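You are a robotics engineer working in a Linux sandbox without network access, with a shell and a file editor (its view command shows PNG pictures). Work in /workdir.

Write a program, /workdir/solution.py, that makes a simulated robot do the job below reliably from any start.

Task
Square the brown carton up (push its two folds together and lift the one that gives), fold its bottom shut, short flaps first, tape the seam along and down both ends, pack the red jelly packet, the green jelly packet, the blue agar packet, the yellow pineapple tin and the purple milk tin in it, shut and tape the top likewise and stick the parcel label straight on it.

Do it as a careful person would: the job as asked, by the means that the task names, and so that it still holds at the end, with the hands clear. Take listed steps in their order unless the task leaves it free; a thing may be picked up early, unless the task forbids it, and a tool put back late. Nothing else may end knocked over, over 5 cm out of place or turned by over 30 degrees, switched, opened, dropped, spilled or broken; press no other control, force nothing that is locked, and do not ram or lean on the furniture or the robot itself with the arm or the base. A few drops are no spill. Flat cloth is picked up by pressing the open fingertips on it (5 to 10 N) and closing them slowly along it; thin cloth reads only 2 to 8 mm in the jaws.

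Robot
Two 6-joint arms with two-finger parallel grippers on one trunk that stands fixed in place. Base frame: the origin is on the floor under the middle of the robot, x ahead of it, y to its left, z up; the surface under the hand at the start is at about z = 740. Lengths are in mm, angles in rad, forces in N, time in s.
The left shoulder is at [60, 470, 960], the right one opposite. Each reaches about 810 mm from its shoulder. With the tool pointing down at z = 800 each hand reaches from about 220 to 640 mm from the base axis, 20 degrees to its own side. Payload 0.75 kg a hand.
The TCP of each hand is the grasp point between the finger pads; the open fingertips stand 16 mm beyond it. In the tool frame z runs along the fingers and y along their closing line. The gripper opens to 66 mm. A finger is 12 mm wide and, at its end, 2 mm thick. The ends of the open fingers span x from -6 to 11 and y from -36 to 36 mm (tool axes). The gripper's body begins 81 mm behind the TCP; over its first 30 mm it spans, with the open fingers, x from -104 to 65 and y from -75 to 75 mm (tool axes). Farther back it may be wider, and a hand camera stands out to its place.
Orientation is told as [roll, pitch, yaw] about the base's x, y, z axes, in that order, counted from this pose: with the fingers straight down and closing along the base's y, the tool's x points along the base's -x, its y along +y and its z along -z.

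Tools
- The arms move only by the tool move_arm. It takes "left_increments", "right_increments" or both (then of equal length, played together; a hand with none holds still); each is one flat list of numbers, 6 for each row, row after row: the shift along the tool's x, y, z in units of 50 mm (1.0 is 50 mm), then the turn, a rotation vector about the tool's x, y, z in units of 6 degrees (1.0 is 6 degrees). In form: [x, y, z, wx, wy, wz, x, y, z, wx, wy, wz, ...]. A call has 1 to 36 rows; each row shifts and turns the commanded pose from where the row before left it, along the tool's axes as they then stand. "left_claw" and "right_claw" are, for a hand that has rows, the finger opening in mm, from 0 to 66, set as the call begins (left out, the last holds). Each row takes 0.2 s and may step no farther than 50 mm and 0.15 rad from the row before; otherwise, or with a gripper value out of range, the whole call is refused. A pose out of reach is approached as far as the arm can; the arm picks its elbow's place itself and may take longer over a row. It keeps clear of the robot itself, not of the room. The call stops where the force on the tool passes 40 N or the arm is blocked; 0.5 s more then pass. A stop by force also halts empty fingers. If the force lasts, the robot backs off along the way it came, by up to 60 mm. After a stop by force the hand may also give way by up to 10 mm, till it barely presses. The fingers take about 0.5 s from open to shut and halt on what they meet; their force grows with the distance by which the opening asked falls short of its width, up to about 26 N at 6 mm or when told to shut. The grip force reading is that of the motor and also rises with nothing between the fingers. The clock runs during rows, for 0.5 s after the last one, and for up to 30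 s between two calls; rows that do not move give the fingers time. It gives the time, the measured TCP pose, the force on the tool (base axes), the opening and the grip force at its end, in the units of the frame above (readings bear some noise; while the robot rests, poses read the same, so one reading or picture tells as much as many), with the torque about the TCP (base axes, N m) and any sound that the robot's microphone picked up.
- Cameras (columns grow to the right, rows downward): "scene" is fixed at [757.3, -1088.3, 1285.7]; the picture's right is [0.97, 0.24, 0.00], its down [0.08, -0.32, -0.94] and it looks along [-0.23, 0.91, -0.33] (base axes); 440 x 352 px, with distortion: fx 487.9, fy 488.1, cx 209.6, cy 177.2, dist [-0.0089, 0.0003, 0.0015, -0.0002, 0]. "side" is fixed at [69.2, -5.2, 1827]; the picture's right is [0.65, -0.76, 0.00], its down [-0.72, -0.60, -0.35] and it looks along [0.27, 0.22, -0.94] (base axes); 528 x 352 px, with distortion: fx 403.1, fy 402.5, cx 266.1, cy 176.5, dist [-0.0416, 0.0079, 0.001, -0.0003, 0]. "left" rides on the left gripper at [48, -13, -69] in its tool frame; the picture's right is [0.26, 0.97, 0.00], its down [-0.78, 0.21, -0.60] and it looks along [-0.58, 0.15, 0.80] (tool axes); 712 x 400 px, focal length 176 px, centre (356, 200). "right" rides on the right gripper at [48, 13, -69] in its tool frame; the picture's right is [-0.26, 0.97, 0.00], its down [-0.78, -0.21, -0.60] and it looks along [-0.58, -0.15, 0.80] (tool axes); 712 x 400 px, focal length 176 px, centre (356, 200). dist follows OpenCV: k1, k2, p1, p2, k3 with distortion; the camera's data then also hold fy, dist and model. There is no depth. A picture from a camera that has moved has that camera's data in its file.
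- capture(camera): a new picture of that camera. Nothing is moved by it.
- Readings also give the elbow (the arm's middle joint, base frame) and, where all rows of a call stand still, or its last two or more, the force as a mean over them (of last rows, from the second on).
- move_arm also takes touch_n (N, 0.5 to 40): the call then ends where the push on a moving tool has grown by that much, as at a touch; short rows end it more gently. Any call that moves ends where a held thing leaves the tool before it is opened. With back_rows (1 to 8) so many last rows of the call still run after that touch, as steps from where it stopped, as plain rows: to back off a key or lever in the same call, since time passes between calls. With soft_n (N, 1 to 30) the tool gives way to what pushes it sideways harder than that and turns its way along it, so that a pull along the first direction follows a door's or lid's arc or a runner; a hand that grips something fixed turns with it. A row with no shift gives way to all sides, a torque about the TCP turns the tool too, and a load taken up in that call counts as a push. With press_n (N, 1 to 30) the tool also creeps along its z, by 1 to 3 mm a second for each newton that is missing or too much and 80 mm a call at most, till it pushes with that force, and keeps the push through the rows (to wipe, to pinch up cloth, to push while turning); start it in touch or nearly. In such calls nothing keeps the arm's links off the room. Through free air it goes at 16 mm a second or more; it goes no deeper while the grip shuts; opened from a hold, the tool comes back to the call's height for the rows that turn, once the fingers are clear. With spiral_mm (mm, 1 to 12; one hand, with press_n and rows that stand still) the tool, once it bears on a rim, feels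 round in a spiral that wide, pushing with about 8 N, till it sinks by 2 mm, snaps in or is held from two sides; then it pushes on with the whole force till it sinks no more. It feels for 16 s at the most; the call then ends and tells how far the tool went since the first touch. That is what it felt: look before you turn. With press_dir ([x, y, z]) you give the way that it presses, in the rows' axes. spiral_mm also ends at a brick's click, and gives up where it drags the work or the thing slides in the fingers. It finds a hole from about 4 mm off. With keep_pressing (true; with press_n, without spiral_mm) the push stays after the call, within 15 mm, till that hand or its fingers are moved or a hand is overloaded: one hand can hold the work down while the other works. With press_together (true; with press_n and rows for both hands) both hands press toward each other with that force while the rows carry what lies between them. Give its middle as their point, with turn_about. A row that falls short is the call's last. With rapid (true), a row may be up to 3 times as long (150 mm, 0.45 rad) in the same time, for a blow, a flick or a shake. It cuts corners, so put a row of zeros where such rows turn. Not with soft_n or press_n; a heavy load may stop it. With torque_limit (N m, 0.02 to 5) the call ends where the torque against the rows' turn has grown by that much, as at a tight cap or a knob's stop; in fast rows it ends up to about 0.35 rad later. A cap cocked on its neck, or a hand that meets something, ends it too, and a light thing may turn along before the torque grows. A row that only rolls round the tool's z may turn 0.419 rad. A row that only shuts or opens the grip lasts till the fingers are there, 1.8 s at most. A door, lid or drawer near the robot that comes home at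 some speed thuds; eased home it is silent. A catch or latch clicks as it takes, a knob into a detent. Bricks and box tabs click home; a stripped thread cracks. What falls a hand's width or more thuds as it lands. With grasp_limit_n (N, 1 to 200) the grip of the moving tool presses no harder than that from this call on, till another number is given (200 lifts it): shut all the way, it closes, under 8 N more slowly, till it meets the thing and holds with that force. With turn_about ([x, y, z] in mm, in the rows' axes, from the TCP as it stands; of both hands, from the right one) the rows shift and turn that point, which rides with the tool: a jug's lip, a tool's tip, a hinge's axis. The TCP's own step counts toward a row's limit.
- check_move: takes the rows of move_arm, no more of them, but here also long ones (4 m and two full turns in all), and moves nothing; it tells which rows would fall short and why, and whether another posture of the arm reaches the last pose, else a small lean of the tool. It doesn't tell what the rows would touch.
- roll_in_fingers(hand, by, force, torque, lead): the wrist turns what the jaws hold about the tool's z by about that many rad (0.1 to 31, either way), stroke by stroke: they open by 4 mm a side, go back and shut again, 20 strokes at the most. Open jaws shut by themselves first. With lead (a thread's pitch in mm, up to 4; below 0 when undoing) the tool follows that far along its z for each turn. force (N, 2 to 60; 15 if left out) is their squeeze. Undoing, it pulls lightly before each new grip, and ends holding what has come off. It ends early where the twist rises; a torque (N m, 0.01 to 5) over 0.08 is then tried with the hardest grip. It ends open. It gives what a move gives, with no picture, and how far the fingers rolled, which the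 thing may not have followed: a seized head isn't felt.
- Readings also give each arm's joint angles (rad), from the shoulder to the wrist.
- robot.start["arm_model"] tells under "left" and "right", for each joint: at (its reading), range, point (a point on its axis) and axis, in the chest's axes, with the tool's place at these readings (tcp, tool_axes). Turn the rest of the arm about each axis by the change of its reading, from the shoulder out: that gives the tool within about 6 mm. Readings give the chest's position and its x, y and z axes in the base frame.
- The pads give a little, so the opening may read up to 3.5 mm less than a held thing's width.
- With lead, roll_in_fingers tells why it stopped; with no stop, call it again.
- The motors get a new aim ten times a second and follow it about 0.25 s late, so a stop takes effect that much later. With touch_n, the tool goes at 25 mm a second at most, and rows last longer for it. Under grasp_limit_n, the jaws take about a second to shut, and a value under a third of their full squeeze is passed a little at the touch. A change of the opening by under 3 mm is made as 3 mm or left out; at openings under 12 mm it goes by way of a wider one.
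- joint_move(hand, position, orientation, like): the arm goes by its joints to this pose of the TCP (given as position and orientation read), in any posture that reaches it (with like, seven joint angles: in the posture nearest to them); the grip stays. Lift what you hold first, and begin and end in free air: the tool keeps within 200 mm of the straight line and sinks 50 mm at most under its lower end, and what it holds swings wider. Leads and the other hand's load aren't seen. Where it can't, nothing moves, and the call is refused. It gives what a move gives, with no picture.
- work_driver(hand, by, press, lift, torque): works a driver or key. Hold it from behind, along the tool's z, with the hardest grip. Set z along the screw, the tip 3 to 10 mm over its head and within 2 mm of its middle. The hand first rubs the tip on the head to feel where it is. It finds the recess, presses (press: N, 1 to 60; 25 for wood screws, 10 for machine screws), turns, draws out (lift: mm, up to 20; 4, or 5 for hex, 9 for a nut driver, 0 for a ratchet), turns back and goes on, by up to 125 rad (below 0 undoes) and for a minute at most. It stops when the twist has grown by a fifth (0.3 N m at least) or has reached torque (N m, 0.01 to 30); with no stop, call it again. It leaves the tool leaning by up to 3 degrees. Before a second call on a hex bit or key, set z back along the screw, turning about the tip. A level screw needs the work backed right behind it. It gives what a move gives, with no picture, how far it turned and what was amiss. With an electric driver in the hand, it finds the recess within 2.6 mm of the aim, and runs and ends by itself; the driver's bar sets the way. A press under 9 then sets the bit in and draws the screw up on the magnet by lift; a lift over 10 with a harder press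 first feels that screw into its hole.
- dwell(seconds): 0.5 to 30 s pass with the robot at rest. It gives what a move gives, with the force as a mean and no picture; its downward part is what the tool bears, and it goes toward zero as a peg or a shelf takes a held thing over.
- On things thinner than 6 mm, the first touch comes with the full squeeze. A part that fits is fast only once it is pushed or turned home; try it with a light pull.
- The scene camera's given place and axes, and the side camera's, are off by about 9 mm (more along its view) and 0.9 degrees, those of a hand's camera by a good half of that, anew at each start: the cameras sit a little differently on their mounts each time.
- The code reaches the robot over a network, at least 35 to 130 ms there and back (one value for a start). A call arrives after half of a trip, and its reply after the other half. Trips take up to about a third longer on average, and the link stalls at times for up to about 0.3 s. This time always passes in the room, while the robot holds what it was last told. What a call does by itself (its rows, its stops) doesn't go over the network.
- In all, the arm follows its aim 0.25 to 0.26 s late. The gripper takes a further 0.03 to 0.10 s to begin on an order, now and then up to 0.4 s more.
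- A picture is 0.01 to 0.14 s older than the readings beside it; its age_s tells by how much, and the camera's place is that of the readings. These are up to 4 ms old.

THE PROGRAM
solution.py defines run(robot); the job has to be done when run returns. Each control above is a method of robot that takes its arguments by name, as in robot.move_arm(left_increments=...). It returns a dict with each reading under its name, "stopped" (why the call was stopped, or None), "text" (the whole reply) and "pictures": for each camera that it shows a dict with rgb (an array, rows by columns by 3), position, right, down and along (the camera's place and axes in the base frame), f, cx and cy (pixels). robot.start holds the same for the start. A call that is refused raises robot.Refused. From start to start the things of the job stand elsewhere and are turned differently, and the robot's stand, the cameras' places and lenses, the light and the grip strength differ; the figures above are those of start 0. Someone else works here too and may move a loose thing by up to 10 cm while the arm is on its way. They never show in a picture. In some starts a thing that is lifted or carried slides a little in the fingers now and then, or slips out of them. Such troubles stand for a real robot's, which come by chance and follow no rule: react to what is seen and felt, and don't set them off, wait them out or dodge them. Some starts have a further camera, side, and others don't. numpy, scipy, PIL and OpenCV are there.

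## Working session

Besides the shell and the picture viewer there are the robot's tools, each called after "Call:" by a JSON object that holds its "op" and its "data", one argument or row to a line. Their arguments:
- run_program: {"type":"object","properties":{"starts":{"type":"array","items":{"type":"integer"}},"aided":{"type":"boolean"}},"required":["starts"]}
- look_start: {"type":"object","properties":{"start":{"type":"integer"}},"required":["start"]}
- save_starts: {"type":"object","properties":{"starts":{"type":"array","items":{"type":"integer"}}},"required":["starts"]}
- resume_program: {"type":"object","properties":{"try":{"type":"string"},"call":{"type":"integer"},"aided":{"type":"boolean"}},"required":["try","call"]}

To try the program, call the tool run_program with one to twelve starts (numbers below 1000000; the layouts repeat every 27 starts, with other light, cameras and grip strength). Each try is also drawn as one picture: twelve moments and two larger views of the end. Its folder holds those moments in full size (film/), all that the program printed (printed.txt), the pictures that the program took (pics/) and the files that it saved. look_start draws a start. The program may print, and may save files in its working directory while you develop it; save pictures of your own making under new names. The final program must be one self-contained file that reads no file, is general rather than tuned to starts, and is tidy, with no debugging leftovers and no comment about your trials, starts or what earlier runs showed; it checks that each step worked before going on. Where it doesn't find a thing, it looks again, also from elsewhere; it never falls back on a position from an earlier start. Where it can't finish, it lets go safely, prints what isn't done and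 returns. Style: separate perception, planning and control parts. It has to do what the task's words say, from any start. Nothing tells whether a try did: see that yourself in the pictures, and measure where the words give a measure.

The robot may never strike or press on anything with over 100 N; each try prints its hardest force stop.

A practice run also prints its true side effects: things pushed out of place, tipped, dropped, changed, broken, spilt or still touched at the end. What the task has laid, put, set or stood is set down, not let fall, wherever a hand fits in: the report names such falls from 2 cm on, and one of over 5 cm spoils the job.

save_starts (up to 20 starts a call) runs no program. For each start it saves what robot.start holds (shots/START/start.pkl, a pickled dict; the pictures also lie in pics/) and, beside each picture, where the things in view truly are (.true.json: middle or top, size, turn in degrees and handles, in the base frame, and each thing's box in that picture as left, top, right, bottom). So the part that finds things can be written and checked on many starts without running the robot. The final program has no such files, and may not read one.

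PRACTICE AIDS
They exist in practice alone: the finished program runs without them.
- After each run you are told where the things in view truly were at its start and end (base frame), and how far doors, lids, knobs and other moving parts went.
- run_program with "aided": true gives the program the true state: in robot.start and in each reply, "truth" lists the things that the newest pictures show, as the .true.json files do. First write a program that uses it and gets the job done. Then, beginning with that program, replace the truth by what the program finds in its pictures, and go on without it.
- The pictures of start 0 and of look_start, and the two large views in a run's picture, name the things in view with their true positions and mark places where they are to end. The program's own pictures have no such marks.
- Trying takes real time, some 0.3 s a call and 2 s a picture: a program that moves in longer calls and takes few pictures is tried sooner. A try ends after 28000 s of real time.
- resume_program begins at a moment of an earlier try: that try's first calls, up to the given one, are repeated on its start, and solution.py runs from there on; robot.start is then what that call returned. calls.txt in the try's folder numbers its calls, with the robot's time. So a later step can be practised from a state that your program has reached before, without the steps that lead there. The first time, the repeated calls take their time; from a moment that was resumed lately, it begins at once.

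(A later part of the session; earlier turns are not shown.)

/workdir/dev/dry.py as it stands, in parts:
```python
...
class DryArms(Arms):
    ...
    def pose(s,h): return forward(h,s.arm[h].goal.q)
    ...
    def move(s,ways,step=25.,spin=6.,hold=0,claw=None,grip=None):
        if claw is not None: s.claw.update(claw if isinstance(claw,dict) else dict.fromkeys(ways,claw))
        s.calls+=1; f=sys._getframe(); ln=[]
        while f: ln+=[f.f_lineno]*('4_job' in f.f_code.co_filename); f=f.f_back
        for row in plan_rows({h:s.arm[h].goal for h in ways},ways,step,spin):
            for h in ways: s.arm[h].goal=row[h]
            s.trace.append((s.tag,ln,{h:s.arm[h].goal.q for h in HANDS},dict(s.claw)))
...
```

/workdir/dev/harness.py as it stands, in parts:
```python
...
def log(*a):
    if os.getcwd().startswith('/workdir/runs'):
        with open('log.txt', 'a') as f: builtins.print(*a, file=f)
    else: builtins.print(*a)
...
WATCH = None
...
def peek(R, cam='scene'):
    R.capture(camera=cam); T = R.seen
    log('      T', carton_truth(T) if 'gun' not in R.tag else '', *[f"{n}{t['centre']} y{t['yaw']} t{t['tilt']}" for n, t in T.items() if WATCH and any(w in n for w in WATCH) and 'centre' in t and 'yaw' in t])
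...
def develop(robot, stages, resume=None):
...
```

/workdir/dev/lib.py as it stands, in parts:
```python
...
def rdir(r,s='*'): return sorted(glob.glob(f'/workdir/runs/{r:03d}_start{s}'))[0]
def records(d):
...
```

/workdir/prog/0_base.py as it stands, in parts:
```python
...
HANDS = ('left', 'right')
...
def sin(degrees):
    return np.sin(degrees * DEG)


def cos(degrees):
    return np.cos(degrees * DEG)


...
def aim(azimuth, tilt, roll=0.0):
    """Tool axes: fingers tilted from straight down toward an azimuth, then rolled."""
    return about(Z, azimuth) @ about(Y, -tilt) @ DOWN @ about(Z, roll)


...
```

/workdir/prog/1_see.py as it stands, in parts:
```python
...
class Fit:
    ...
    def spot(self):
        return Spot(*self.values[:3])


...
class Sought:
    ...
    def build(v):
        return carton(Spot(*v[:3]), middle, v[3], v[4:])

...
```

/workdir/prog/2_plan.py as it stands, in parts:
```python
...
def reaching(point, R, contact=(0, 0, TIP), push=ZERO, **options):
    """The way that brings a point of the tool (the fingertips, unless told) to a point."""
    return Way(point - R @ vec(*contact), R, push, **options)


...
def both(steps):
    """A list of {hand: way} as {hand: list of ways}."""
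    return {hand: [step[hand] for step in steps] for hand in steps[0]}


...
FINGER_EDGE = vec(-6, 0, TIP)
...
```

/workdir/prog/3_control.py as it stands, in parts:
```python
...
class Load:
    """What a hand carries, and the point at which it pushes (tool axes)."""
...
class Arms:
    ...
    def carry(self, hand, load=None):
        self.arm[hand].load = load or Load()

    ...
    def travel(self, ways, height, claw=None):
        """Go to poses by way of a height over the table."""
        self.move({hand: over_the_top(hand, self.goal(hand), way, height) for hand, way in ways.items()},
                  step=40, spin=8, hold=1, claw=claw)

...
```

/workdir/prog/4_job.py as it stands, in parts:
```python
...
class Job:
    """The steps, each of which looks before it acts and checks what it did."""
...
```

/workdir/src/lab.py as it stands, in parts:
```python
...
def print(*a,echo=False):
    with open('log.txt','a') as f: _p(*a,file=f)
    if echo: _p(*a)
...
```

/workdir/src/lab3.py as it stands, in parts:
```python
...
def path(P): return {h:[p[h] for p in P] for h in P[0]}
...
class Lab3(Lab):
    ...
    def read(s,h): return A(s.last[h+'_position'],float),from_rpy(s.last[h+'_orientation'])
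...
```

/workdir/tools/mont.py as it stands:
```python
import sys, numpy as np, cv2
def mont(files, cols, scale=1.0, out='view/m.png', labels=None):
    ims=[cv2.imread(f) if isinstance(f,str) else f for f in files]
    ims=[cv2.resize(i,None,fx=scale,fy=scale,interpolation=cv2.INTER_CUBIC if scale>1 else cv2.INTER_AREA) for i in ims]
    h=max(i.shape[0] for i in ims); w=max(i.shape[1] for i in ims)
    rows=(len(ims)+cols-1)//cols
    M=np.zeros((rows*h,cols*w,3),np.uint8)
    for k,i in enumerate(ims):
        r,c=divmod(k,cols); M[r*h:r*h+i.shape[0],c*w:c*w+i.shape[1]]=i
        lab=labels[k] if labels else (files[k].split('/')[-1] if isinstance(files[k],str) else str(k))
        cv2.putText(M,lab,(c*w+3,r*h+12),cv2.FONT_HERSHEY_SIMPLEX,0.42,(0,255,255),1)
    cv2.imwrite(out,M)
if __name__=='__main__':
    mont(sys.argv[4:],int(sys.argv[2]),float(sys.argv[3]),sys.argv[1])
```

```bash
cd /workdir; ls src tools; cat runs/077_start42/log.txt | tail -70; ls runs/008*; 
```

```text
src:
kin.py
lab.py
lab2.py
lab3.py
lead.py

tools:
ana.py
calfit.py
fric.py
k.py
lg.sh
lg2.sh
lg3.sh
lr.py
lv.py
mk.sh
mk3.sh
mont.py
pnp.py
reach.py
rect.py
v.py
vs.py
   fit gun [ 463 -177   10] m0.97 n112 s0.5
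#40 park_gun r [373 -193 818] e[-1 0 0] F[1 2 2] g52/0  
      T  red tape gun[460.0, -165.0, 769.0] y10.0 t0
#42 park_gun r [373 -194 771] e[-1 0 -2] F[2 1 3] g52/0  
      T  red tape gun[460.0, -165.0, 769.0] y10.0 t0
#44 park_gun r [372 -194 770] e[-2 0 -3] F[0 1 6] g22/33  
      T  red tape gun[460.0, -165.0, 769.0] y10.0 t0
#46 park_gun r [474 -176 989] e[-1 -1 -3] F[-10 -8 -7] g22/33  
      T  red tape gun[527.0, -154.0, 902.0] y11.0 t55
#48 park_gun r [311 -434 1037] e[1 -1 -1] F[6 0 -2] g22/33  
      T  red tape gun[364.0, -421.0, 948.0] y0.0 t55
#50 park_gun r [310 -433 1002] e[0 0 -1] F[1 0 -1] g22/33  
      T  red tape gun[364.0, -420.0, 913.0] y0.0 t55
#52 park_gun r [353 -434 992] e[-2 -1 -2] F[-6 0 -5] g22/33  
      T  red tape gun[405.0, -420.0, 901.0] y0.0 t56
#54 park_gun r [403 -434 985] e[-2 -1 -3] F[-7 -1 -6] g22/33  
      T  red tape gun[455.0, -421.0, 895.0] y0.0 t56
#56 park_gun r [463 -433 968] e[-2 0 -3] F[-8 0 -5] g22/33  
      T  red tape gun[515.0, -421.0, 877.0] y0.0 t56
#58 park_gun r [520 -433 939] e[0 0 2] F[-10 -1 1] g22/33  
      T  red tape gun[587.0, -423.0, 863.0] y-1.0 t44
#60 park_gun r [559 -434 890] e[1 -1 1] F[-11 0 1] g22/33  
      T  red tape gun[639.0, -424.0, 837.0] y0.0 t29
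#62 park_gun r [564 -435 839] e[1 -2 1] F[1 1 2] g22/33  
      T  red tape gun[651.0, -423.0, 807.0] y0.0 t16
#64 park_gun r [575 -434 788] e[0 -1 0] F[-10 -1 2] g22/33  
      T  red tape gun[665.0, -423.0, 778.0] y0.0 t4
#66 park_gun r [577 -434 787] e[2 -1 -1] F[-10 0 1] g55/0  
      T  red tape gun[663.0, -429.0, 769.0] y1.0 t0
#68 park_gun r [576 -434 848] e[1 -1 0] F[0 0 -5] g55/0  
      T  red tape gun[663.0, -429.0, 769.0] y1.0 t0
#70 park_gun r [580 -434 857] e[0 -1 -2] F[0 0 3] g66/0  
      T  red tape gun[663.0, -429.0, 769.0] y1.0 t0
   fit gun [ 501 -445    2] m1.00 n64 s0.8
#73 park_gun r [421 -378 1065] e[1 0 -1] F[8 2 3] g66/0  
      T  red tape gun[663.0, -429.0, 769.0] y1.0 t0
DONE park_gun 74 
#75 bring_carton l [368 244 903] e[1 1 -1] F[1 0 4] g66/0 | r [366 9 903] e[-1 0 -1] F[1 1 3] g66/0  
   fit card [ 446  188 -124] m0.98 n250 s0.5
#78 bring_carton l [447 255 793] e[-1 1 -2] F[2 0 3] g40/0 | r [307 42 794] e[-1 -1 -1] F[1 2 3] g40/0  
#79 bring_carton l [449 258 766] e[1 4 3] F[-4 4 18] g40/0 | r [307 42 768] e[0 -2 6] F[-6 -12 24] g40/0  
#80 bring_carton l [418 102 765] e[10 10 2] F[-6 14 17] g40/0 | r [421 -155 769] e[4 6 7] F[-4 0 16] g40/0  
#81 bring_carton l [409 92 803] e[1 -1 0] F[0 -1 -5] g40/0 | r [421 -160 805] e[4 0 3] F[4 3 -5] g40/0  
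#82 bring_carton l [410 80 903] e[1 1 -1] F[1 0 3] g66/0 | r [410 -154 903] e[0 1 0] F[0 1 3] g66/0  
   fit card [453  44 -90] m1.00 n288 s0.4
DONE bring_carton 84 [445.0, 183.0, 742.0] y-124 t0 sh 2 b:0,?,0,0 t:0,-0,0,0
#85 square l [455 175 794] e[1 2 -1] F[1 0 2] g56/0 | r [454 -236 794] e[1 -2 0] F[1 0 3] g56/0  
      T 
#87 square l [454 175 756] e[1 2 1] F[0 1 8] g56/1 | r [454 -237 757] e[1 -3 1] F[1 -1 10] g56/1  
      T 
#89 square l [456 162 757] e[2 3 1] F[-6 7 5] g56/0 | r [458 -228 757] e[5 -9 1] F[-6 -9 8] g56/0  
      T 
#91 square l [450 154 757] e[-3 -5 1] F[-8 9 3] g56/0 | r [454 -217 757] e[1 2 2] F[-7 -9 5] g56/0  
      T 
#93 square l [451 154 757] e[-3 -5 1] F[-3 7 1] g56/0 | r [452 -216 772] e[-1 2 1] F[6 -4 -6] g56/0  
      T 
#95 square l [452 155 757] e[-2 -5 0] F[2 4 -2] g56/0 | r [453 -214 786] e[1 0 0] F[9 -2 -5] g56/0  
      T 
#97 square l [452 157 758] e[-1 -3 -1] F[8 1 -6] g56/0 | r [454 -211 803] e[2 -3 -1] F[8 -4 -5] g56/1  
      T 
#99 square l [457 167 757] e[3 6 -2] F[10 2 -9] g56/0 | r [457 -197 833] e[5 -8 0] F[2 -8 -5] g56/0  
      T 
#101 square l [460 181 768] e[7 19 -8] F[ 8 7 -10] g56/0 | r [462 -180 855] e[ 9 -17 -1] F[ 0 -12 -2] g56/0  
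      T 
#103 square l [472 195 802] e[19 37 -11] F[11 14 -10] g56/0 | r [480 -176 867] e[28 -43 -5] F[-9 -25 3] g56/0  
      T 
#105 square l [478 199 822] e[25 60 -41] F[-3 3 2] g56/0 | r [489 -177 869] e[36 -66 -10] F[6 0 0] g56/0  STOP stopped in row 5 (right hand): the arm was blocked (hand on something outside); the commanded pose is now the 
      T 
TROUBLE square Stopped('stopped in row 5 (right hand): the arm was blocked (hand on something outside); the commanded pose is now the measured one')
      T 
calls.txt
film
film.png
log.txt
pics
printed.txt
solution.py
state.pkl
```

```bash
cd /workdir; tail -30 runs/008_start*/solution.py; cat runs/008_start*/printed.txt | cut -c1-220| head -50; for r in 009 010 011 012 013 014 015 016; do echo == $r; ls -d runs/$r*; done; cat exp/e1.py exp/e7.py
```

```text
    def wait(s,t): s.last=s.r.dwell(seconds=t); s.n+=1; s.log()
def resume(robot,run,n):
    f=open(sorted(__import__('glob').glob(f'/workdir/runs/{run:03d}_*'))[0]+'/state.pkl','rb'); L=Lab2(robot)
    while True:
        try: k,c,r=pickle.load(f)
        except EOFError: break
        if k<=n: L.cmd,L.des,L.fs,L.q=c,r['des'],r['fs'],r['q']; L.last=r
    L.n=n; L.log(); return L
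def run(robot):
    L=Lab2(robot)
    yaw=-96.; O=A([440,-13,740.]); U=A([np.cos(yaw*D),np.sin(yaw*D),0]); W=A([0,0,1.]); V=np.cross(W,U)
    P=lambda u,v,w: O+u*U+v*V+w*W
    RL=aim(yaw,15); RR=aim(yaw+180,10)
    L.jm('left',P(-130,0,160),RL); L.jm('right',P(272,0,160),RR)
    L.move(left=(P(-128,0,40),RL),right=(P(270,0,40),RR),left_claw=56,right_claw=56)
    L.move(left=(P(-128,0,19),RL),right=(P(270,0,21),RR),step=8)
    L.move(left=(P(-114,0,19),RL),right=(P(254,0,21),RR),step=4)
    L.look('left','right')
    for th in (6,12,20,35,50):
        t=th*D; c=150*np.cos(t); s=150*np.sin(t)
        L.move(left=(P(-114,0,19),aim(yaw,15+max(0,th-20))),right=(P(105+c-4,0,19+s),aim(yaw+180,10+th*.5)),step=6,tag=f'th{th}')
        L.look('scene')
    for th in (70,90,105):
        t=th*D; c=140*np.cos(t); s=140*np.sin(t)
        L.move(left=(P(-118,0,19),aim(yaw,50)),right=(P(105+c+12,0,s+15),aim(yaw+180,45)),step=8,tag=f'th{th}')
        L.look('scene','side')
    L.move(right=(P(180,0,160),aim(yaw+180,45)),step=5)
    L.look('scene','side')
    L.wait(5)
    L.look('scene','side')
== 009
runs/009_start7
== 010
runs/010_start7
== 011
runs/011_start0
== 012
runs/012_start0
== 013
runs/013_start0
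== 014
runs/014_start0
== 015
runs/015_start7
== 016
runs/016_start7
def run(robot):
    print(os.getcwd(), os.path.exists('/workdir/src/lab.py'))
    L=Lab(robot)
    L.jm('right',(420,-200,950),aim(0,0))
    for i in range(3): L.move(right=L.cmd['right'],tag='zero')
    for d in ([0,0,5],[0,0,5],[0,0,5],[0,0,5],[0,0,-5],[0,0,-5],[0,0,-5],[0,0,-5],[5,0,0],[5,0,0],[-5,0,0],[-5,0,0],[0,5,0],[0,5,0],[0,-5,0],[0,-5,0]):
        L.move(right=(L.cmd['right'][0]+d,L.cmd['right'][1]),tag=str(d))
    L.move(right=((520,-300,900),aim(0,20)))
    L.move(right=((560,-230,830),aim(60,20))); L.cap('right')
    L.move(right=((620,-165,825),aim(10,0))); L.cap('right')
    L.move(right=((640,-135,825),aim(10,-15))); L.cap('right')
    L.move(right=((640,-135,850),aim(-60,0)));
    L.move(right=((610,-130,825),aim(-80,0))); L.cap('right')
    L.move(right=((480,-165,940),aim(10,0))); L.cap('right')
    L.move(right=((400,-165,840),aim(10,0))); L.cap('right')
    L.move(right=((400,-260,840),aim(30,0))); 
    L.move(right=((450,-260,830),aim(80,20))); L.cap('right')
    L.move(right=((400,-260,950),aim(30,0))); 
    L.move(left=((560,300,950),aim(-20,30)))
    L.move(left=((680,150,900),aim(-15,55))); L.cap('left')
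    L.move(left=((700,130,940),aim(-15,55))); L.cap('left')
    L.move(left=((690,50,900),aim(-20,60))); L.cap('left')
    L.move(left=((665,50,830),aim(-20,60))); L.cap('left')
    L.move(left=((560,300,950),aim(-20,30)))
    L.move(left=((470,470,830),aim(-19,60))); L.cap('left')
    L.move(left=((530,455,845),aim(-19,20))); L.cap('left')
def run(robot):
    L=resume(robot,15,41)
    yaw=-95.; O=A([442,-11,740.]); U=A([np.cos(yaw*D),np.sin(yaw*D),0]); W=A([0,0,1.]); V=np.cross(W,U)
    P=lambda u,v,w: O+u*U+v*V+w*W
    def lt(u,w,tilt):
        R=aim(yaw,tilt); return (P(u,0,w)-R@A([-6,0,16])+W*17*np.sin(tilt*D),R)
    def rt(u,w,tilt,back=0):
        R=aim(yaw+180,tilt,90); return (P(u,0,w)-R@A([2,0,2+back]),R)
    L.move(right=[rt(260,170,20),rt(218,103,45,50)],right_claw=30)
    L.move(right=rt(218,103,45),step=8); L.look('scene')
    for th,s in ((55,20),(70,45),(85,70),(90,75)):
        t=th*D
        L.move(left=lt(-103+s,2,45),right=rt(105+s+150*np.cos(t),150*np.sin(t)+2,45),step=6); L.look('scene')
    L.move(right=rt(172,142,45),step=4); L.look('scene')
    L.move(left=lt(-60,3,45),step=6); L.look('scene')
    L.move(left=[lt(-80,40,45),lt(-190,200,45)]); L.look('scene')
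    for th,r,tl in ((110,142,40),(135,142,30),(160,142,25),(176,142,25)):
        t=th*D
        L.move(right=rt(180+r*np.cos(t),r*np.sin(t)+4,tl),step=8); L.look('scene')
    L.move(right=[rt(180+r*np.cos(th*D),r*np.sin(th*D)+8,tl) for th,r,tl in ((150,150,25),(120,150,35),(95,152,45),(75,160,45))],step=10); L.look('scene')
    L.move(right=rt(260,200,45)); L.look('scene')
```

```bash
cd /workdir; cat runs/009_start7/log.txt | cut -c1-260 | head -40; echo; tail -22 runs/015_start7/solution.py; cat runs/015_start7/log.txt | cut -c1-260 | head -60
```

```text
#6  l p=[454 103 758] e=[ 2.4  5.2 -1.2] er=[0.1 0.1 0.3] F=[-10  10   4] g=56/0 q=[-0.67, 0.83, 1.34, -0.29, 0.86, 1.18] 
#6  r p=[ 415 -268  760] e=[ 1.  -5.1 -1.3] er=[-0.2  0.1 -0.3] F=[-7 -7  3] g=56/0 q=[0.45, 0.52, 1.94, 0.26, 0.6, -1.22] 
#7  l p=[456 103 758] e=[ 4.6  8.2 -1.4] er=[ 0.2 -0.   0.2] F=[-9 11  3] g=56/0 q=[-0.67, 0.83, 1.33, -0.29, 0.86, 1.18] 
#7  r p=[ 416 -267  760] e=[ 2.1 -7.7 -1.3] er=[-0.3  0.1 -0.4] F=[-7 -8  4] g=56/0 q=[0.45, 0.52, 1.93, 0.25, 0.61, -1.22] 
#8  l p=[458 103 758] e=[ 7.2 11.7 -1.4] er=[ 0.4 -0.2  0.1] F=[-9 13  5] g=56/0 q=[-0.67, 0.84, 1.32, -0.28, 0.86, 1.18] 
#8  r p=[ 418 -267  760] e=[  3.3 -10.4  -1.1] er=[-0.5  0.2 -0.4] F=[-8 -9  4] g=56/0 q=[0.45, 0.53, 1.92, 0.25, 0.61, -1.21] 
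    {'back wall': 178.0, 'left bottom flap': 0.0, 'left top flap': 0.0, 'left wall': 2.0, 'right bottom flap': -0.0, 'right top flap': -0.0, 'right wall': 2.0} [('brown carton', [445.0, -7.0, 742.0], -95.0, 0), ('red tape gun', [460.0, -365.0, 769.0], 10.0, 0)
#11 th6 l p=[460 104 758] e=[ 8.5 12.4 -1.5] er=[ 0.4 -0.3  0.3] F=[-8 13  4] g=56/0 q=[-0.66, 0.84, 1.32, -0.28, 0.87, 1.18] 
#11 th6 r p=[ 419 -266  773] e=[  3.9 -11.6  -1.5] er=[-0.6  0.3 -0.9] F=[ 6 -2 -6] g=56/0 q=[0.43, 0.49, 1.94, 0.32, 0.62, -1.28] 
    {'back wall': 178.0, 'left bottom flap': 0.0, 'left top flap': 0.0, 'left wall': 2.0, 'right bottom flap': -0.0, 'right top flap': -0.0, 'right wall': 2.0} [('brown carton', [446.0, -6.0, 746.0], -95.0, 2), ('red tape gun', [460.0, -365.0, 769.0], 10.0, 0)
#13 th12 l p=[460 105 758] e=[ 9.  13.2 -1.4] er=[ 0.4 -0.3  0.3] F=[-7 12  5] g=56/0 q=[-0.66, 0.84, 1.32, -0.28, 0.87, 1.18] 
#13 th12 r p=[ 420 -265  788] e=[  4.8 -13.3  -2.3] er=[-0.8  0.3 -0.8] F=[ 7 -4 -4] g=56/0 q=[0.41, 0.45, 1.95, 0.39, 0.64, -1.35] 
    {'back wall': 178.0, 'left bottom flap': 0.0, 'left top flap': 0.0, 'left wall': 2.0, 'right bottom flap': -0.0, 'right top flap': -0.0, 'right wall': 2.0} [('brown carton', [447.0, -5.0, 750.0], -95.0, 5), ('red tape gun', [460.0, -365.0, 769.0], 10.0, 0)
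#15 th20 l p=[461 106 757] e=[10.3 14.4 -1.6] er=[ 0.5 -0.3  0.3] F=[-6 12  5] g=56/1 q=[-0.66, 0.84, 1.32, -0.28, 0.87, 1.18] 
#15 th20 r p=[ 422 -261  809] e=[  6.5 -15.6  -1.3] er=[-0.6 -0.3 -0.7] F=[ 7 -5 -3] g=56/0 q=[0.38, 0.4, 1.97, 0.49, 0.66, -1.45] 
    {'back wall': 178.0, 'left bottom flap': 0.0, 'left top flap': 0.0, 'left wall': 2.0, 'right bottom flap': -0.0, 'right top flap': -0.0, 'right wall': 2.0} [('brown carton', [448.0, -3.0, 756.0], -95.0, 8), ('red tape gun', [460.0, -365.0, 769.0], 10.0, 0)
#17 th35 l p=[468 114 758] e=[17.  22.9 -0.6] er=[ 0.9 -1.2  0.5] F=[ 7  5 -5] g=56/0 q=[-0.56, 0.8, 1.46, -0.68, 0.74, 1.6] 
#17 th35 r p=[ 425 -250  842] e=[  7.9 -22.4  -3.1] er=[-1.   0.1 -1.4] F=[  1 -10  -3] g=56/0 q=[0.36, 0.34, 1.97, 0.65, 0.71, -1.56] 
    {'back wall': 178.0, 'front top flap': 0.1, 'left bottom flap': 0.0, 'left top flap': 0.0, 'left wall': 2.0, 'right bottom flap': -0.0, 'right top flap': -0.0, 'right wall': 2.0} [('brown carton', [455.0, 4.0, 769.0], -96.0, 13)]
#19 th50 l p=[479 127 757] e=[27.8 35.8 -2.1] er=[ 1.  -1.4  2.8] F=[ 2 15  9] g=56/0 q=[-0.45, 0.83, 1.54, -1.14, 0.77, 2.05] 
#19 th50 r p=[ 438 -233  876] e=[ 17.5 -31.2   1.8] er=[-1.3 -2.  -1.3] F=[ -3 -19   3] g=56/0 q=[0.34, 0.3, 1.95, 0.8, 0.74, -1.67] 
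    {'back wall': 177.9, 'front top flap': 0.1, 'left bottom flap': 0.0, 'left top flap': 0.0, 'left wall': 2.0, 'right bottom flap': -0.0, 'right top flap': -0.0, 'right wall': 2.0} [('brown carton', [466.0, 15.0, 781.0], -96.0, 19)]
#21 th70 l p=[463 118 756] e=[10.3 13.4 -2.5] er=[ 0.5 -0.8  0.7] F=[ 8 -1 -9] g=56/0 q=[-0.48, 0.83, 1.57, -1.15, 0.78, 2.07] 
#21 th70 r p=[ 432 -178  890] e=[ 8.1 -7.9  3.2] er=[-0.  -1.1 -0.6] F=[-4 -6  4] g=56/1 q=[0.41, 0.33, 1.94, 1.1, 0.75, -1.86] 
    {'back wall': 112.5, 'front top flap': 1.3, 'left bottom flap': 0.0, 'left top flap': 0.0, 'left wall': 67.5, 'right bottom flap': -0.0, 'right top flap': -0.0, 'right wall': 67.5} [('brown carton', [450.0, 1.0, 745.0], -95.0, 2)]
#23 th90 l p=[454 109 758] e=[ 2.1  4.4 -1.2] er=[ 0.2 -0.1  0.2] F=[ 8 -4 -9] g=56/0 q=[-0.5, 0.83, 1.57, -1.16, 0.79, 2.06] 
#23 th90 r p=[ 431 -126  895] e=[ 2.7 -3.1  0. ] er=[ 0.1  0.2 -0.4] F=[-6 -5  1] g=56/0 q=[0.52, 0.39, 1.82, 1.06, 0.71, -1.7] 
    {'back bottom flap': -0.0, 'back wall': 141.9, 'left bottom flap': 0.0, 'left top flap': 0.0, 'left wall': 38.1, 'right bottom flap': 0.1, 'right top flap': -0.0, 'right wall': 38.1} [('brown carton', [444.0, 1.0, 796.0], -95.0, 27)]
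#25 th105 l p=[457 112 758] e=[ 4.8  7.8 -0.8] er=[0.2 0.1 0.7] F=[ 6  0 -7] g=56/0 q=[-0.49, 0.82, 1.57, -1.16, 0.79, 2.06] 
#25 th105 r p=[440 -93 891] e=[ 7.4 -6.2  1.1] er=[ 0.1 -0.3 -0.6] F=[-5 -8  3] g=56/0 q=[0.58, 0.46, 1.72, 1.03, 0.68, -1.62] 
    {'back bottom flap': 0.0, 'back wall': 149.7, 'left bottom flap': 0.0, 'left top flap': 0.0, 'left wall': 30.3, 'right bottom flap': 0.1, 'right top flap': -0.0, 'right wall': 30.3} [('brown carton', [448.0, 12.0, 809.0], -94.0, 35)]
#27  r p=[ 422 -193  900] e=[ 0.9 -0.7  0.1] er=[ 0.1  0.2 -0.2] F=[ 8  4 -4] g=56/0 q=[0.38, 0.28, 1.97, 1.08, 0.8, -1.84] 
    {'back bottom flap': 0.0, 'back wall': 149.3, 'left bottom flap': 0.0, 'left top flap': 0.0, 'left wall': 30.7, 'right bottom flap': 0.1, 'right top flap': -0.0, 'right wall': 30.7} [('brown carton', [442.0, -3.0, 777.0], -95.0, 20)]
    {'back bottom flap': 0.0, 'back wall': 149.3, 'left bottom flap': 0.0, 'left top flap': 0.0, 'left wall': 30.7, 'right bottom flap': 0.1, 'right top flap': -0.0, 'right wall': 30.7} [('brown carton', [441.0, -2.0, 776.0], -95.0, 19)]

    f=open(sorted(__import__('glob').glob(f'/workdir/runs/{run:03d}_*'))[0]+'/state.pkl','rb'); L=Lab2(robot)
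    while True:
        try: k,c,r=pickle.load(f)
        except EOFError: break
        if k<=n: L.cmd,L.des,L.fs,L.q=c,r['des'],r['fs'],r['q']; L.last=r
    L.n=n; L.log(); return L
def run(robot):
    L=resume(robot,9,21)
    yaw=-96.; O=A([440,-13,740.]); U=A([np.cos(yaw*D),np.sin(yaw*D),0]); W=A([0,0,1.]); V=np.cross(W,U)
    P=lambda u,v,w: O+u*U+v*V+w*W
    p,R=L.des['right']; tip=p+R@A([-5,0,14])
    def at(tip,tilt): R=aim(yaw+180,tilt); return (tip-R@A([-5,0,14]),R)
    L.move(right=[at(tip,t) for t in (30,15,0)],turn=.06); L.look('scene')
    for th in (80,90,96):
        t=th*D
        L.move(right=at(P(105+135*np.cos(t)-8,0,135*np.sin(t)),0),step=6); L.look('scene')
    L.wait(10); L.look('scene')
    for th in (80,65,45):
        t=th*D
        L.move(right=at(P(105+135*np.cos(t)+8,0,135*np.sin(t)),0),step=6); L.look('scene')
    L.by('right',U*40); L.look('scene')
    L.wait(10); L.look('scene')
#22  r p=[ 427 -165  894] e=[ 2.8 -3.5  0.2] er=[-0.  -0.1 -0.2] F=[-7 -7  0] g=56/0 q=[0.69, 0.49, 1.42, -0.0, 1.22, -0.77] 
    {'back wall': 107.8, 'front top flap': 1.3, 'left bottom flap': 0.0, 'left top flap': 0.0, 'left wall': 72.2, 'right bottom flap': -0.0, 'right top flap': -0.0, 'right wall': 72.2} [('brown carton', [443.0, -8.0, 758.0], -95.0, 6)]
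#24  r p=[ 430 -141  887] e=[ 2.8 -3.3  0.4] er=[-0.  -0.2 -0.1] F=[-7 -8  1] g=56/0 q=[0.73, 0.56, 1.33, -0.0, 1.25, -0.74] 
    {'back wall': 94.9, 'front top flap': 1.3, 'left bottom flap': 0.0, 'left top flap': 0.0, 'left wall': 85.2, 'right bottom flap': -0.0, 'right top flap': -0.0, 'right wall': 85.1} [('brown carton', [443.0, -8.0, 753.0], -95.0, 3)]
#26  r p=[ 436 -123  889] e=[ 6.5 -8.9 -0.2] er=[-0.5 -0.1 -0.1] F=[ -8 -11   0] g=56/0 q=[0.75, 0.62, 1.22, -0.01, 1.31, -0.72] 
    {'back wall': 89.7, 'front top flap': 1.3, 'left bottom flap': 0.0, 'left top flap': 0.0, 'left wall': 90.3, 'right bottom flap': -0.0, 'right top flap': -0.0, 'right wall': 90.3} [('brown carton', [447.0, -3.0, 754.0], -95.0, 3)]
#28  r p=[ 443 -117  887] e=[ 11.8 -16.2  -1.4] er=[-0.9 -0.  -0. ] F=[-10 -15   0] g=56/0 q=[0.75, 0.66, 1.15, -0.01, 1.34, -0.71] 
    {'back wall': 89.0, 'front top flap': 1.3, 'left bottom flap': 0.0, 'left top flap': 0.0, 'left wall': 91.0, 'right bottom flap': -0.0, 'right top flap': -0.0, 'right wall': 91.0} [('brown carton', [454.0, 3.0, 753.0], -95.0, 2)]
    {'back wall': 88.4, 'front top flap': 1.2, 'left bottom flap': 0.0, 'left top flap': 0.0, 'left wall': 91.6, 'right bottom flap': -0.0, 'right top flap': -0.0, 'right wall': 91.6} [('brown carton', [454.0, 4.0, 754.0], -95.0, 2)]
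#32  r p=[ 427 -155  888] e=[ 1.9 -1.3  0.6] er=[-0.  -0.3 -0.2] F=[ 8  7 -1] g=56/0 q=[0.71, 0.52, 1.4, -0.0, 1.22, -0.75] 
    {'back wall': 99.4, 'front top flap': 1.2, 'left bottom flap': 0.0, 'left top flap': 0.0, 'left wall': 80.6, 'right bottom flap': -0.0, 'right top flap': -0.0, 'right wall': 80.6} [('brown carton', [443.0, -10.0, 755.0], -95.0, 2)]
#34  r p=[ 423 -188  876] e=[ 1.5 -0.9  0. ] er=[-0.2  0.  -0. ] F=[ 9  6 -2] g=56/0 q=[0.66, 0.46, 1.54, -0.0, 1.14, -0.8] 
    {'back bottom flap': 0.0, 'back wall': 111.0, 'left bottom flap': 0.0, 'left top flap': 0.0, 'left wall': 69.0, 'right bottom flap': -0.0, 'right top flap': -0.0, 'right wall': 69.0} [('brown carton', [443.0, -10.0, 747.0], -95.0, 3)]
#36  r p=[ 420 -227  850] e=[ 1.8 -1.6  0.5] er=[-0.1  0.   0.1] F=[ 8  6 -2] g=56/0 q=[0.6, 0.43, 1.7, -0.0, 1.02, -0.87] 
    {'back bottom flap': 0.0, 'back wall': 128.8, 'left bottom flap': 0.0, 'left top flap': 0.0, 'left wall': 51.2, 'right bottom flap': -0.0, 'right top flap': -0.0, 'right wall': 51.2} [('brown carton', [443.0, -10.0, 747.0], -95.0, 3)]
#38  r p=[ 416 -267  850] e=[ 2.3 -1.5  0.8] er=[ 0.1 -0.1 -0. ] F=[ 8  4 -2] g=56/0 q=[0.52, 0.36, 1.81, -0.0, 0.97, -0.95] 
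    {'back wall': 138.1, 'left bottom flap': 0.0, 'left top flap': 0.0, 'left wall': 41.9, 'right bottom flap': -0.0, 'right top flap': -0.0, 'right wall': 41.9} [('brown carton', [442.0, -11.0, 742.0], -95.0, 0), ('red tape gun', [460.0, -365.0, 769.0], 10.0,
    {'back wall': 138.1, 'left bottom flap': 0.0, 'left top flap': 0.0, 'left wall': 41.9, 'right bottom flap': -0.0, 'right top flap': -0.0, 'right wall': 41.9} [('brown carton', [442.0, -11.0, 742.0], -95.0, 0), ('red tape gun', [460.0, -365.0, 769.0], 10.0,
```

```bash
cd /workdir; cat dev/lib.py; cat > /tmp/a.py <<'E'
import sys; sys.path.insert(0,'dev')
from lib import *
for r in records(77,42):
    if r['tag']=='square':
        T=r['seen']; print(r['n'],{k[13:]:v['now'] for k,v in T.items() if 'wall' in k}, T.get('brown carton',{}).get('centre'),T.get('brown carton',{}).get('tilt'))
E
python3 /tmp/a.py; ls runs/077_start42/pics | tail -8
```

```text
import sys,glob,json,pickle,time
for f in sorted(glob.glob('/workdir/prog/[0-9]_*.py')): exec(compile(open(f).read(),f,'exec'))
np.set_printoptions(precision=2,suppress=True,linewidth=220)
sys.path.insert(0,'/workdir/tools')
from mont import mont
def rdir(r,s='*'): return sorted(glob.glob(f'/workdir/runs/{r:03d}_start{s}'))[0]
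def records(d):
    f=open(d+'/views.pkl','rb'); out=[]
    while True:
        try: out.append(pickle.load(f))
        except EOFError: break
    for cam in ('left','right','scene','side'):
        rs=[r for r in out if r['cam']==cam]; fs=sorted(glob.glob(f'{d}/pics/*_{cam}.png'),key=lambda f:int(f.split('/')[-1].split('_')[0]))
        for r,f in zip(rs[::-1],fs[::-1]): r['file']=f
    return out
def rgb(r): return cv2.imread(r['file'])[:,:,::-1].copy()
def mkview(r,cal):
    h=r['cam']; v=View(h,read_joints(r['reply'],h),r['reply'][h+'_finger_gap'],dict(r['pic'],rgb=rgb(r)),cal); v.rec=r; return v
def alltruth(recs):
    T={}
    for r in recs[::-1]: T.update(r['seen'])
    return T
def draw(view,model,kind=None,k=2,reach=3,crop=None):
    im=cv2.resize(view.rgb[:,:,::-1].astype(np.uint8),None,fx=k,fy=k,interpolation=cv2.INTER_CUBIC)
    o=outline_of(view,model)
    cl=find_edges(view,o,kind,reach) if kind and len(o.part) else None
    for i,u in enumerate(o.pixels):
        c=(255,0,0) if cl is None or cl[2][i] else (0,255,0) if cl[1][i]>0 and abs(cl[0][i])<1.5 else (0,0,255)
        cv2.circle(im,tuple(np.rint((u+.5)*k*16-8).astype(int).tolist()),14,c,-1,cv2.LINE_AA,4)
    return im[:250*k] if crop is None else im[crop[1]*k:crop[3]*k,crop[0]*k:crop[2]*k]
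SETS=[(74,7)]+[(75,s) for s in (42,56,64,72,48,79)]
114_scene.json
114_scene.png
116_scene.json
116_scene.png
118_scene.json
118_scene.png
119_scene.json
119_scene.pngTraceback (most recent call last):
  File "/tmp/a.py", line 3, in <module>
    for r in records(77,42):
             ~~~~~~~^^^^^^^
TypeError: records() takes 1 positional argument but 2 were given
```

```bash
cd /workdir; cat tools/mont.py; cat > /tmp/a.py <<'E'
import sys; sys.path.insert(0,'dev')
from lib import *
ims=[]
for r in records(rdir(77)):
    if r['tag']=='square':
        T=r['seen']; print(r['n'],{k[13:]:v['now'] for k,v in T.items() if 'wall' in k}, T.get('brown carton',{}).get('centre'),T.get('brown carton',{}).get('tilt'))
        if r['n']>=100: ims.append(cv2.resize(cv2.imread(r['file'])[110:290,110:350],None,fx=2,fy=2,interpolation=cv2.INTER_CUBIC))
cv2.imwrite('view/a.png',np.vstack([np.hstack(ims[:2]),np.hstack(ims[2:4])]))
E
python3 /tmp/a.py
```

```text
import sys, numpy as np, cv2
def mont(files, cols, scale=1.0, out='view/m.png', labels=None):
    ims=[cv2.imread(f) if isinstance(f,str) else f for f in files]
    ims=[cv2.resize(i,None,fx=scale,fy=scale,interpolation=cv2.INTER_CUBIC if scale>1 else cv2.INTER_AREA) for i in ims]
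    h=max(i.shape[0] for i in ims); w=max(i.shape[1] for i in ims)
    rows=(len(ims)+cols-1)//cols
    M=np.zeros((rows*h,cols*w,3),np.uint8)
    for k,i in enumerate(ims):
        r,c=divmod(k,cols); M[r*h:r*h+i.shape[0],c*w:c*w+i.shape[1]]=i
        lab=labels[k] if labels else (files[k].split('/')[-1] if isinstance(files[k],str) else str(k))
        cv2.putText(M,lab,(c*w+3,r*h+12),cv2.FONT_HERSHEY_SIMPLEX,0.42,(0,255,255),1)
    cv2.imwrite(out,M)
if __name__=='__main__':
    mont(sys.argv[4:],int(sys.argv[2]),float(sys.argv[3]),sys.argv[1])
86 {'right wall': 2.0, 'left wall': 2.0, 'back wall': 178.0} None None
88 {'right wall': 2.0, 'left wall': 2.0, 'back wall': 178.0} None None
90 {'left wall': 2.0, 'right wall': 2.0, 'back wall': 178.0} None None
92 {'right wall': 2.0, 'left wall': 2.0, 'back wall': 178.0} None None
94 {'left wall': 2.0, 'right wall': 2.0, 'back wall': 178.0} None None
96 {'left wall': 2.0, 'right wall': 2.0, 'back wall': 178.0} None None
98 {'left wall': 2.0, 'right wall': 2.0, 'back wall': 178.0} None None
100 {'left wall': 2.0, 'right wall': 2.0, 'back wall': 178.0} None None
102 {'left wall': 2.0, 'right wall': 2.0, 'back wall': 178.0} None None
104 {'left wall': 2.0, 'right wall': 2.0, 'back wall': 178.0} None None
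106 {'left wall': 23.4, 'right wall': 23.4, 'back wall': 156.6} None None
107 {'left wall': 21.1, 'right wall': 21.1, 'back wall': 158.9} None None
```

View /workdir/view/a.png

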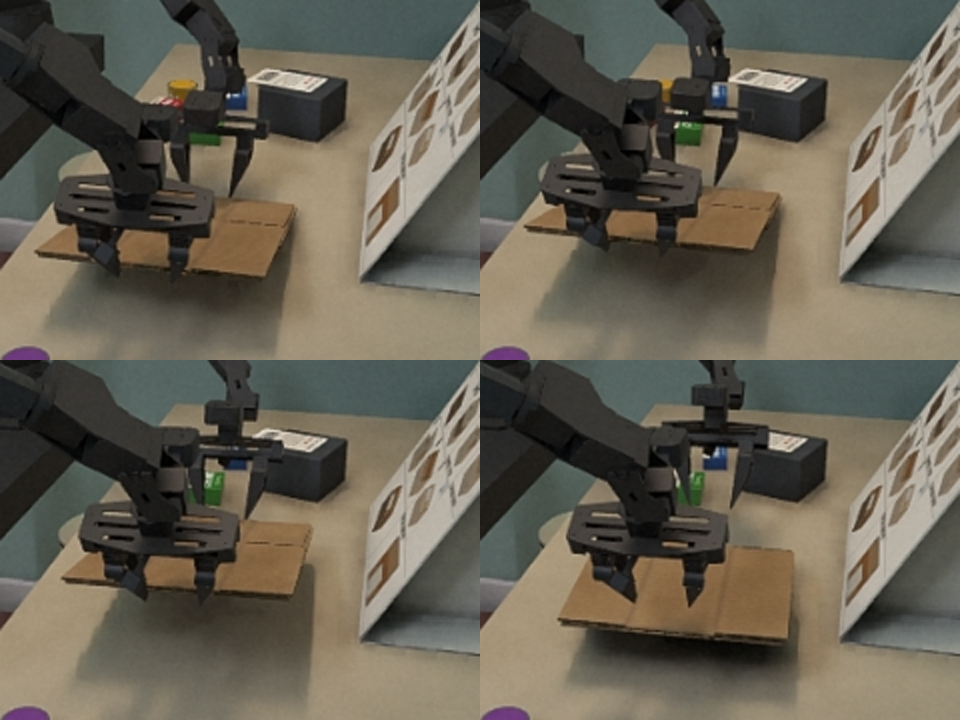

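```bash
cd /workdir; cat dev/build.sh; cat > dev/x.sh <<'E'
#!/bin/bash
# x.sh expfile "stages" "peek stages" run start stage : experiment methods are added to Job
cd /workdir; R=None; [ -n "$4" ] && R="($4,$5,'$6')"
cat > /tmp/go.py <<P
PEEK = set('$3'.split()); WATCH = '$WATCH'.split()
def variant():
    n = int(open('/tmp/variant').read()); open('/tmp/variant', 'w').write(str(n + 1)); log('variant', n); return n
$(cat $1)
def run(robot): develop(robot, '$2'.split(), $R)
P
echo ${V:-0} > /tmp/variant
dev/build.sh dev/harness.py /tmp/go.py
[ -n "$4" ] && grep "DONE $6" runs/$(printf %03d $4)_start$5/log.txt | cut -c1-40; true
E
chmod +x dev/x.sh; mkdir -p x; cat > x/s1.py <<'E'
def xs(self):
    arms=self.arms; spot=self.carton
    phi,tl,tr=[(0,2,2),(18,45,35),(18,18,5),(8,8,-8)][variant()]
    for hand in HANDS: arms.carry(hand, Load(contact=FINGER_EDGE))
    def at(phi,tl,tr,f,apart=0,h=0):
        a=spot.at(-105-apart,0,1+h); d=spot.U*cos(phi)+Z*sin(phi); b=a+d*(360+2*apart)
        return {'left':reaching(a,aim(spot.yaw,tl),FINGER_EDGE,f*d),'right':reaching(b,aim(spot.yaw+180,tr),FINGER_EDGE,-f*d)}
    t0=min(tl,15); t1=max(2,min(tr,10))
    arms.travel(at(0,t0,t1,0,14,40),160,claw=56)
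    arms.move(at(0,t0,t1,0,14),step=8); arms.move(at(0,t0,t1,3),step=5); arms.move(at(0,t0,t1,7),hold=1)
    arms.move(both([at(phi*k,t0+(tl-t0)*k,t1+(tr-t1)*k,7) for k in (.3,.6,1)]),step=8)
    for f in range(10,35,3):
        arms.move(at(phi,tl,tr,f),hold=1)
        d=np.linalg.norm(arms.pose('left').p-arms.pose('right').p); log('f',f,'d',round(d))
        if f>10 and d<d0-15: break
        d0=d
    peek(arms.robot)
Job.xs=xs
E
dev/x.sh x/s1.py xs "" 77 42 bring_carton
```

```text
#!/bin/bash
cd /workdir; cat prog/[0-9]_*.py "$@" > solution.py; python3 -m py_compile solution.py && wc -l solution.py
1408 solution.py
DONE bring_carton 84 [445.0, 183.0, 742.
```

Call:
{"op": "resume_program", "data": {
  "try": "077_start42",
  "call": 84,
  "aided": true
}}

```text
start 42: the program ran to its end; ended at 126 s after 13 calls; force stops 0; side effects: none; picture: runs/078_start42/film.png
truly, at the start (base frame, mm): red jelly packet middle [324.0, 436.0, 755.0], turned -102.0 degrees; brown carton inside top [412.0, 205.0, 818.0], turned -124.0 degrees; green jelly packet middle [408.0, 388.0, 755.0], turned -86.0 degrees; blue agar packet middle [427.0, 555.0, 752.0], turned -81.0 degrees; yellow pineapple tin middle [338.0, 532.0, 758.0], turned -67.0 degrees; purple milk tin middle [359.0, -303.0, 757.0], turned -93.0 degrees; parcel label middle [524.0, 481.0, 815.0], turned -108.0 degrees; brown carton back bottom flap middle [291.0, 106.0, 751.0], turned to 0.0 degrees (shut 90.0, open 0.0); brown carton right wall middle [343.0, 34.0, 744.0], turned to 2.0 degrees (shut 90.0, open 0.0); brown carton back wall middle [361.0, 59.0, 751.0], turned to 178.0 degrees (shut 90.0, open 0.0); brown carton right top flap middle [410.0, -11.0, 744.0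], turned to -0.0 degrees (shut 90.0, open 0.0); brown carton back top flap middle [430.0, 12.0, 751.0], turned to 0.0 degrees (shut 90.0, open 0.0); label feeder middle [549.0, 473.0, 777.0], turned -108.0 degrees; brown carton front bottom flap middle [376.0, 230.0, 742.0], turned to 0.0 degrees (shut 90.0, open 0.0); brown carton left bottom flap middle [396.0, 253.0, 748.0], turned to 0.0 degrees (shut 90.0, open 0.0); brown carton left wall middle [462.0, 208.0, 748.0], turned to 2.0 degrees (shut 90.0, open 0.0)
truly, at the end (base frame, mm): red jelly packet middle [324.0, 436.0, 755.0], turned -102.0 degrees; brown carton inside top [415.0, 40.0, 818.0], turned -91.0 degrees; green jelly packet middle [408.0, 388.0, 755.0], turned -86.0 degrees; blue agar packet middle [427.0, 555.0, 752.0], turned -81.0 degrees; yellow pineapple tin middle [338.0, 532.0, 758.0], turned -67.0 degrees; purple milk tin middle [359.0, -303.0, 757.0], turned -93.0 degrees; parcel label middle [524.0, 481.0, 815.0], turned -108.0 degrees; brown carton left wall middle [455.0, 70.0, 748.0], turned to 2.0 degrees (shut 90.0, open 0.0); brown carton right wall middle [452.0, -140.0, 744.0], turned to 2.0 degrees (shut 90.0, open 0.0); brown carton left bottom flap middle [375.0, 71.0, 748.0], turned to 0.2 degrees (shut 90.0, open 0.0); brown carton back wall middle [453.0, -110.0, 751.0], turned to 178.0 degrees (shut 90.0, open 0.0); brown carton right bottom flap middle [372.0, -139.0, 744.0], turned to 0.1 degrees (shut 90.0, open 0.0); brown carton left top flap middle [535.0, 69.0, 748.0], turned to 0.0 degrees (shut 90.0, open 0.0); brown carton right top flap middle [532.0, -141.0, 744.0], turned to -0.0 degrees (shut 90.0, open 0.0); brown carton front bottom flap middle [370.0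, 41.0, 742.0], turned to 0.2 degrees (shut 90.0, open 0.0); brown carton back bottom flap middle [369.0, -109.0, 751.0], turned to 0.4 degrees (shut 90.0, open 0.0)
truly, parts that move: brown carton back bottom flap turns from 90 (shut) to 0 (open) degrees: 0 at the start, 0 to 0.4 on the way, 0.4 at the end; brown carton right wall turns from 90 (shut) to 0 (open) degrees: 2 at the start, 2 to 2 on the way, 2 at the end; brown carton back wall turns from 90 (shut) to 0 (open) degrees: 178 at the start, 178 to 178 on the way, 178 at the end; brown carton right top flap turns from 90 (shut) to 0 (open) degrees: -0 at the start, -0 to -0 on the way, -0 at the end; brown carton back top flap turns from 90 (shut) to 0 (open) degrees: 0 at the start, 0 to 0 on the way, 0 at the end; brown carton front bottom flap turns from 90 (shut) to 0 (open) degrees: 0 at the start, 0 to 0.2 on the way, 0.2 at the end; brown carton left bottom flap turns from 90 (shut) to 0 (open) degrees: 0 at the start, 0 to 0.3 on the way, 0.2 at the end; brown carton left wall turns from 90 (shut) to 0 (open) degrees: 2 at the start, 2 to 2 on the way, 2 at the end
TROUBLE xs Stopped('stopped in row 1 (right hand): the arm was blocked (hand on something outside); the commanded pose is now the measured one')
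```

```bash
cd /workdir; cat runs/078_start42/log.txt
```

```text
variant 0
#85 xs l [453 172 796] e[-1 2 -1] F[1 0 4] g56/0 | r [453 -234 796] e[0 -2 -1] F[2 1 3] g56/0  
#86 xs l [452 172 755] e[-1 3 -2] F[-3 2 7] g56/0 | r [452 -235 756] e[0 -3 -1] F[-2 -2 6] g55/0  
#87 xs l [450 153 756] e[-3 -3 0] F[-8 9 4] g56/0 | r [451 -216 756] e[-2 1 -1] F[-7 -7 3] g56/0  
#88 xs l [451 152 756] e[-2 -4 -1] F[-5 10 3] g56/0 | r [452 -216 756] e[0 1 0] F[-3 -9 2] g56/0  
#89 xs l [452 152 757] e[-2 -4 0] F[-5 10 4] g56/0 | r [452 -216 756] e[0 1 0] F[-4 -9 2] g56/0  
#90 xs l [452 152 757] e[-2 -3 0] F[-8 16 3] g56/0 | r [453 -216 756] e[0 2 -1] F[-8 -14 2] g56/0  
f 10 d 368
#91 xs l [452 152 757] e[-1 -4 0] F[-3 15 4] g56/0 | r [454 -216 756] e[1 1 -1] F[ 0 -13 2] g56/0  
f 13 d 368
#92 xs l [453 152 757] e[-1 -4 0] F[-2 16 6] g56/0 | r [454 -217 756] e[1 1 -1] F[-5 -19 2] g56/0  
f 16 d 368
#93 xs l [453 152 757] e[-1 -4 0] F[-1 20 4] g56/0 | r [454 -217 756] e[1 1 -1] F[-2 -19 2] g56/0  
f 19 d 368
#94 xs l [453 152 756] e[-1 -4 -1] F[0 22 2] g56/0 | r [454 -217 756] e[1 1 -1] F[-5 -26 2] g56/0  
f 22 d 369
#95 xs l [453 151 757] e[0 -4 0] F[-3 27 2] g56/0 | r [454 -217 756] e[1 0 -1] F[-3 -27 2] g56/0  
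f 25 d 369
#96 xs l [454 152 758] e[1 -4 1] F[-2 1 0] g56/0 | r [454 -216 757] e[2 1 0] F[1 1 0] g56/0  STOP stopped in row 1 (right hand): the arm was blocked (hand on something outside); the commanded pose is now the 
TROUBLE xs Stopped('stopped in row 1 (right hand): the arm was blocked (hand on something outside); the commanded pose is now the measured one')
      T  y0 t sh 2 b:0,0,0,0 t:?,-0,?,0
```

Call:
{"op": "resume_program", "data": {
  "try": "077_start42",
  "call": 84,
  "aided": true
}}

```text
start 42: the program ran to its end; ended at 128 s after 12 calls; force stops 0; side effects: pc carton left is still touched; pc carton right top is still touched; picture: runs/079_start42/film.png
truly, at the start (base frame, mm): red jelly packet middle [324.0, 436.0, 755.0], turned -102.0 degrees; brown carton inside top [412.0, 205.0, 818.0], turned -124.0 degrees; green jelly packet middle [408.0, 388.0, 755.0], turned -86.0 degrees; blue agar packet middle [427.0, 555.0, 752.0], turned -81.0 degrees; yellow pineapple tin middle [338.0, 532.0, 758.0], turned -67.0 degrees; purple milk tin middle [359.0, -303.0, 757.0], turned -93.0 degrees; parcel label middle [524.0, 481.0, 815.0], turned -108.0 degrees; brown carton back bottom flap middle [291.0, 106.0, 751.0], turned to 0.0 degrees (shut 90.0, open 0.0); brown carton right wall middle [343.0, 34.0, 744.0], turned to 2.0 degrees (shut 90.0, open 0.0); brown carton back wall middle [361.0, 59.0, 751.0], turned to 178.0 degrees (shut 90.0, open 0.0); brown carton right top flap middle [410.0, -11.0, 744.0], turned to -0.0 degrees (shut 90.0, open 0.0); brown carton back top flap middle [430.0, 12.0, 751.0], turned to 0.0 degrees (shut 90.0, open 0.0); label feeder middle [549.0, 473.0, 777.0], turned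 -108.0 degrees; brown carton front bottom flap middle [376.0, 230.0, 742.0], turned to 0.0 degrees (shut 90.0, open 0.0); brown carton left bottom flap middle [396.0, 253.0, 748.0], turned to 0.0 degrees (shut 90.0, open 0.0); brown carton left wall middle [462.0, 208.0, 748.0], turned to 2.0 degrees (shut 90.0, open 0.0)
truly, at the end (base frame, mm): red jelly packet middle [324.0, 436.0, 755.0], turned -102.0 degrees; brown carton inside top [371.0, -2.0, 829.0], turned -89.0 degrees; green jelly packet middle [408.0, 388.0, 755.0], turned -86.0 degrees; blue agar packet middle [427.0, 555.0, 752.0], turned -81.0 degrees; yellow pineapple tin middle [338.0, 532.0, 758.0], turned -67.0 degrees; purple milk tin middle [359.0, -303.0, 757.0], turned -93.0 degrees; parcel label middle [524.0, 481.0, 815.0], turned -108.0 degrees; brown carton right wall middle [413.0, -141.0, 834.0], turned to 64.1 degrees (shut 90.0, open 0.0); brown carton left wall middle [410.0, 72.0, 820.0], turned to 64.1 degrees (shut 90.0, open 0.0); brown carton right top flap middle [492.0, -140.0, 839.0], turned to 0.4 degrees (shut 90.0, open 0.0); brown carton right bottom flap middle [333.0, -142.0, 828.0], turned to 0.0 degrees (shut 90.0, open 0.0); brown carton left top flap middle [490.0, 73.0, 825.0], turned to 0.0 degrees (shut 90.0, open 0.0); brown carton back wall middle [407.0, -62.0, 898.0], turned to 115.9 degrees (shut 90.0, open 0.0); brown carton left bottom flap middle [331.0, 70.0, 814.0], turned to 0.3 degrees (shut 90.0, open 0.0); brown carton back top flap middle [491.0, -61.0, 904.0], turned to 0.1 degrees (shut 90.0, open 0.0); brown carton back bottom flap middle [324.0, -63.0, 892.0], turned to 0.4 degrees (shut 90.0, open 0.0)
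truly, parts that move: brown carton back bottom flap turns from 90 (shut) to 0 (open) degrees: 0 at the start, 0 to 0.4 on the way, 0.4 at the end; brown carton right wall turns from 90 (shut) to 0 (open) degrees: 2 at the start, 2 to 64.1 on the way, 64.1 at the end; brown carton back wall turns from 90 (shut) to 0 (open) degrees: 178 at the start, 115.9 to 178 on the way, 115.9 at the end; brown carton right top flap turns from 90 (shut) to 0 (open) degrees: -0 at the start, -0.1 to 0.4 on the way, 0.4 at the end; brown carton back top flap turns from 90 (shut) to 0 (open) degrees: 0 at the start, 0 to 0.1 on the way, 0.1 at the end; brown carton front bottom flap turns from 90 (shut) to 0 (open) degrees: 0 at the start, 0 to 0.1 on the way, 0.1 at the end; brown carton left bottom flap turns from 90 (shut) to 0 (open) degrees: 0 at the start, 0 to 0.3 on the way, 0.3 at the end; brown carton left wall turns from 90 (shut) to 0 (open) degrees: 2 at the start, 2 to 64.1 on the way, 64.1 at the end
```

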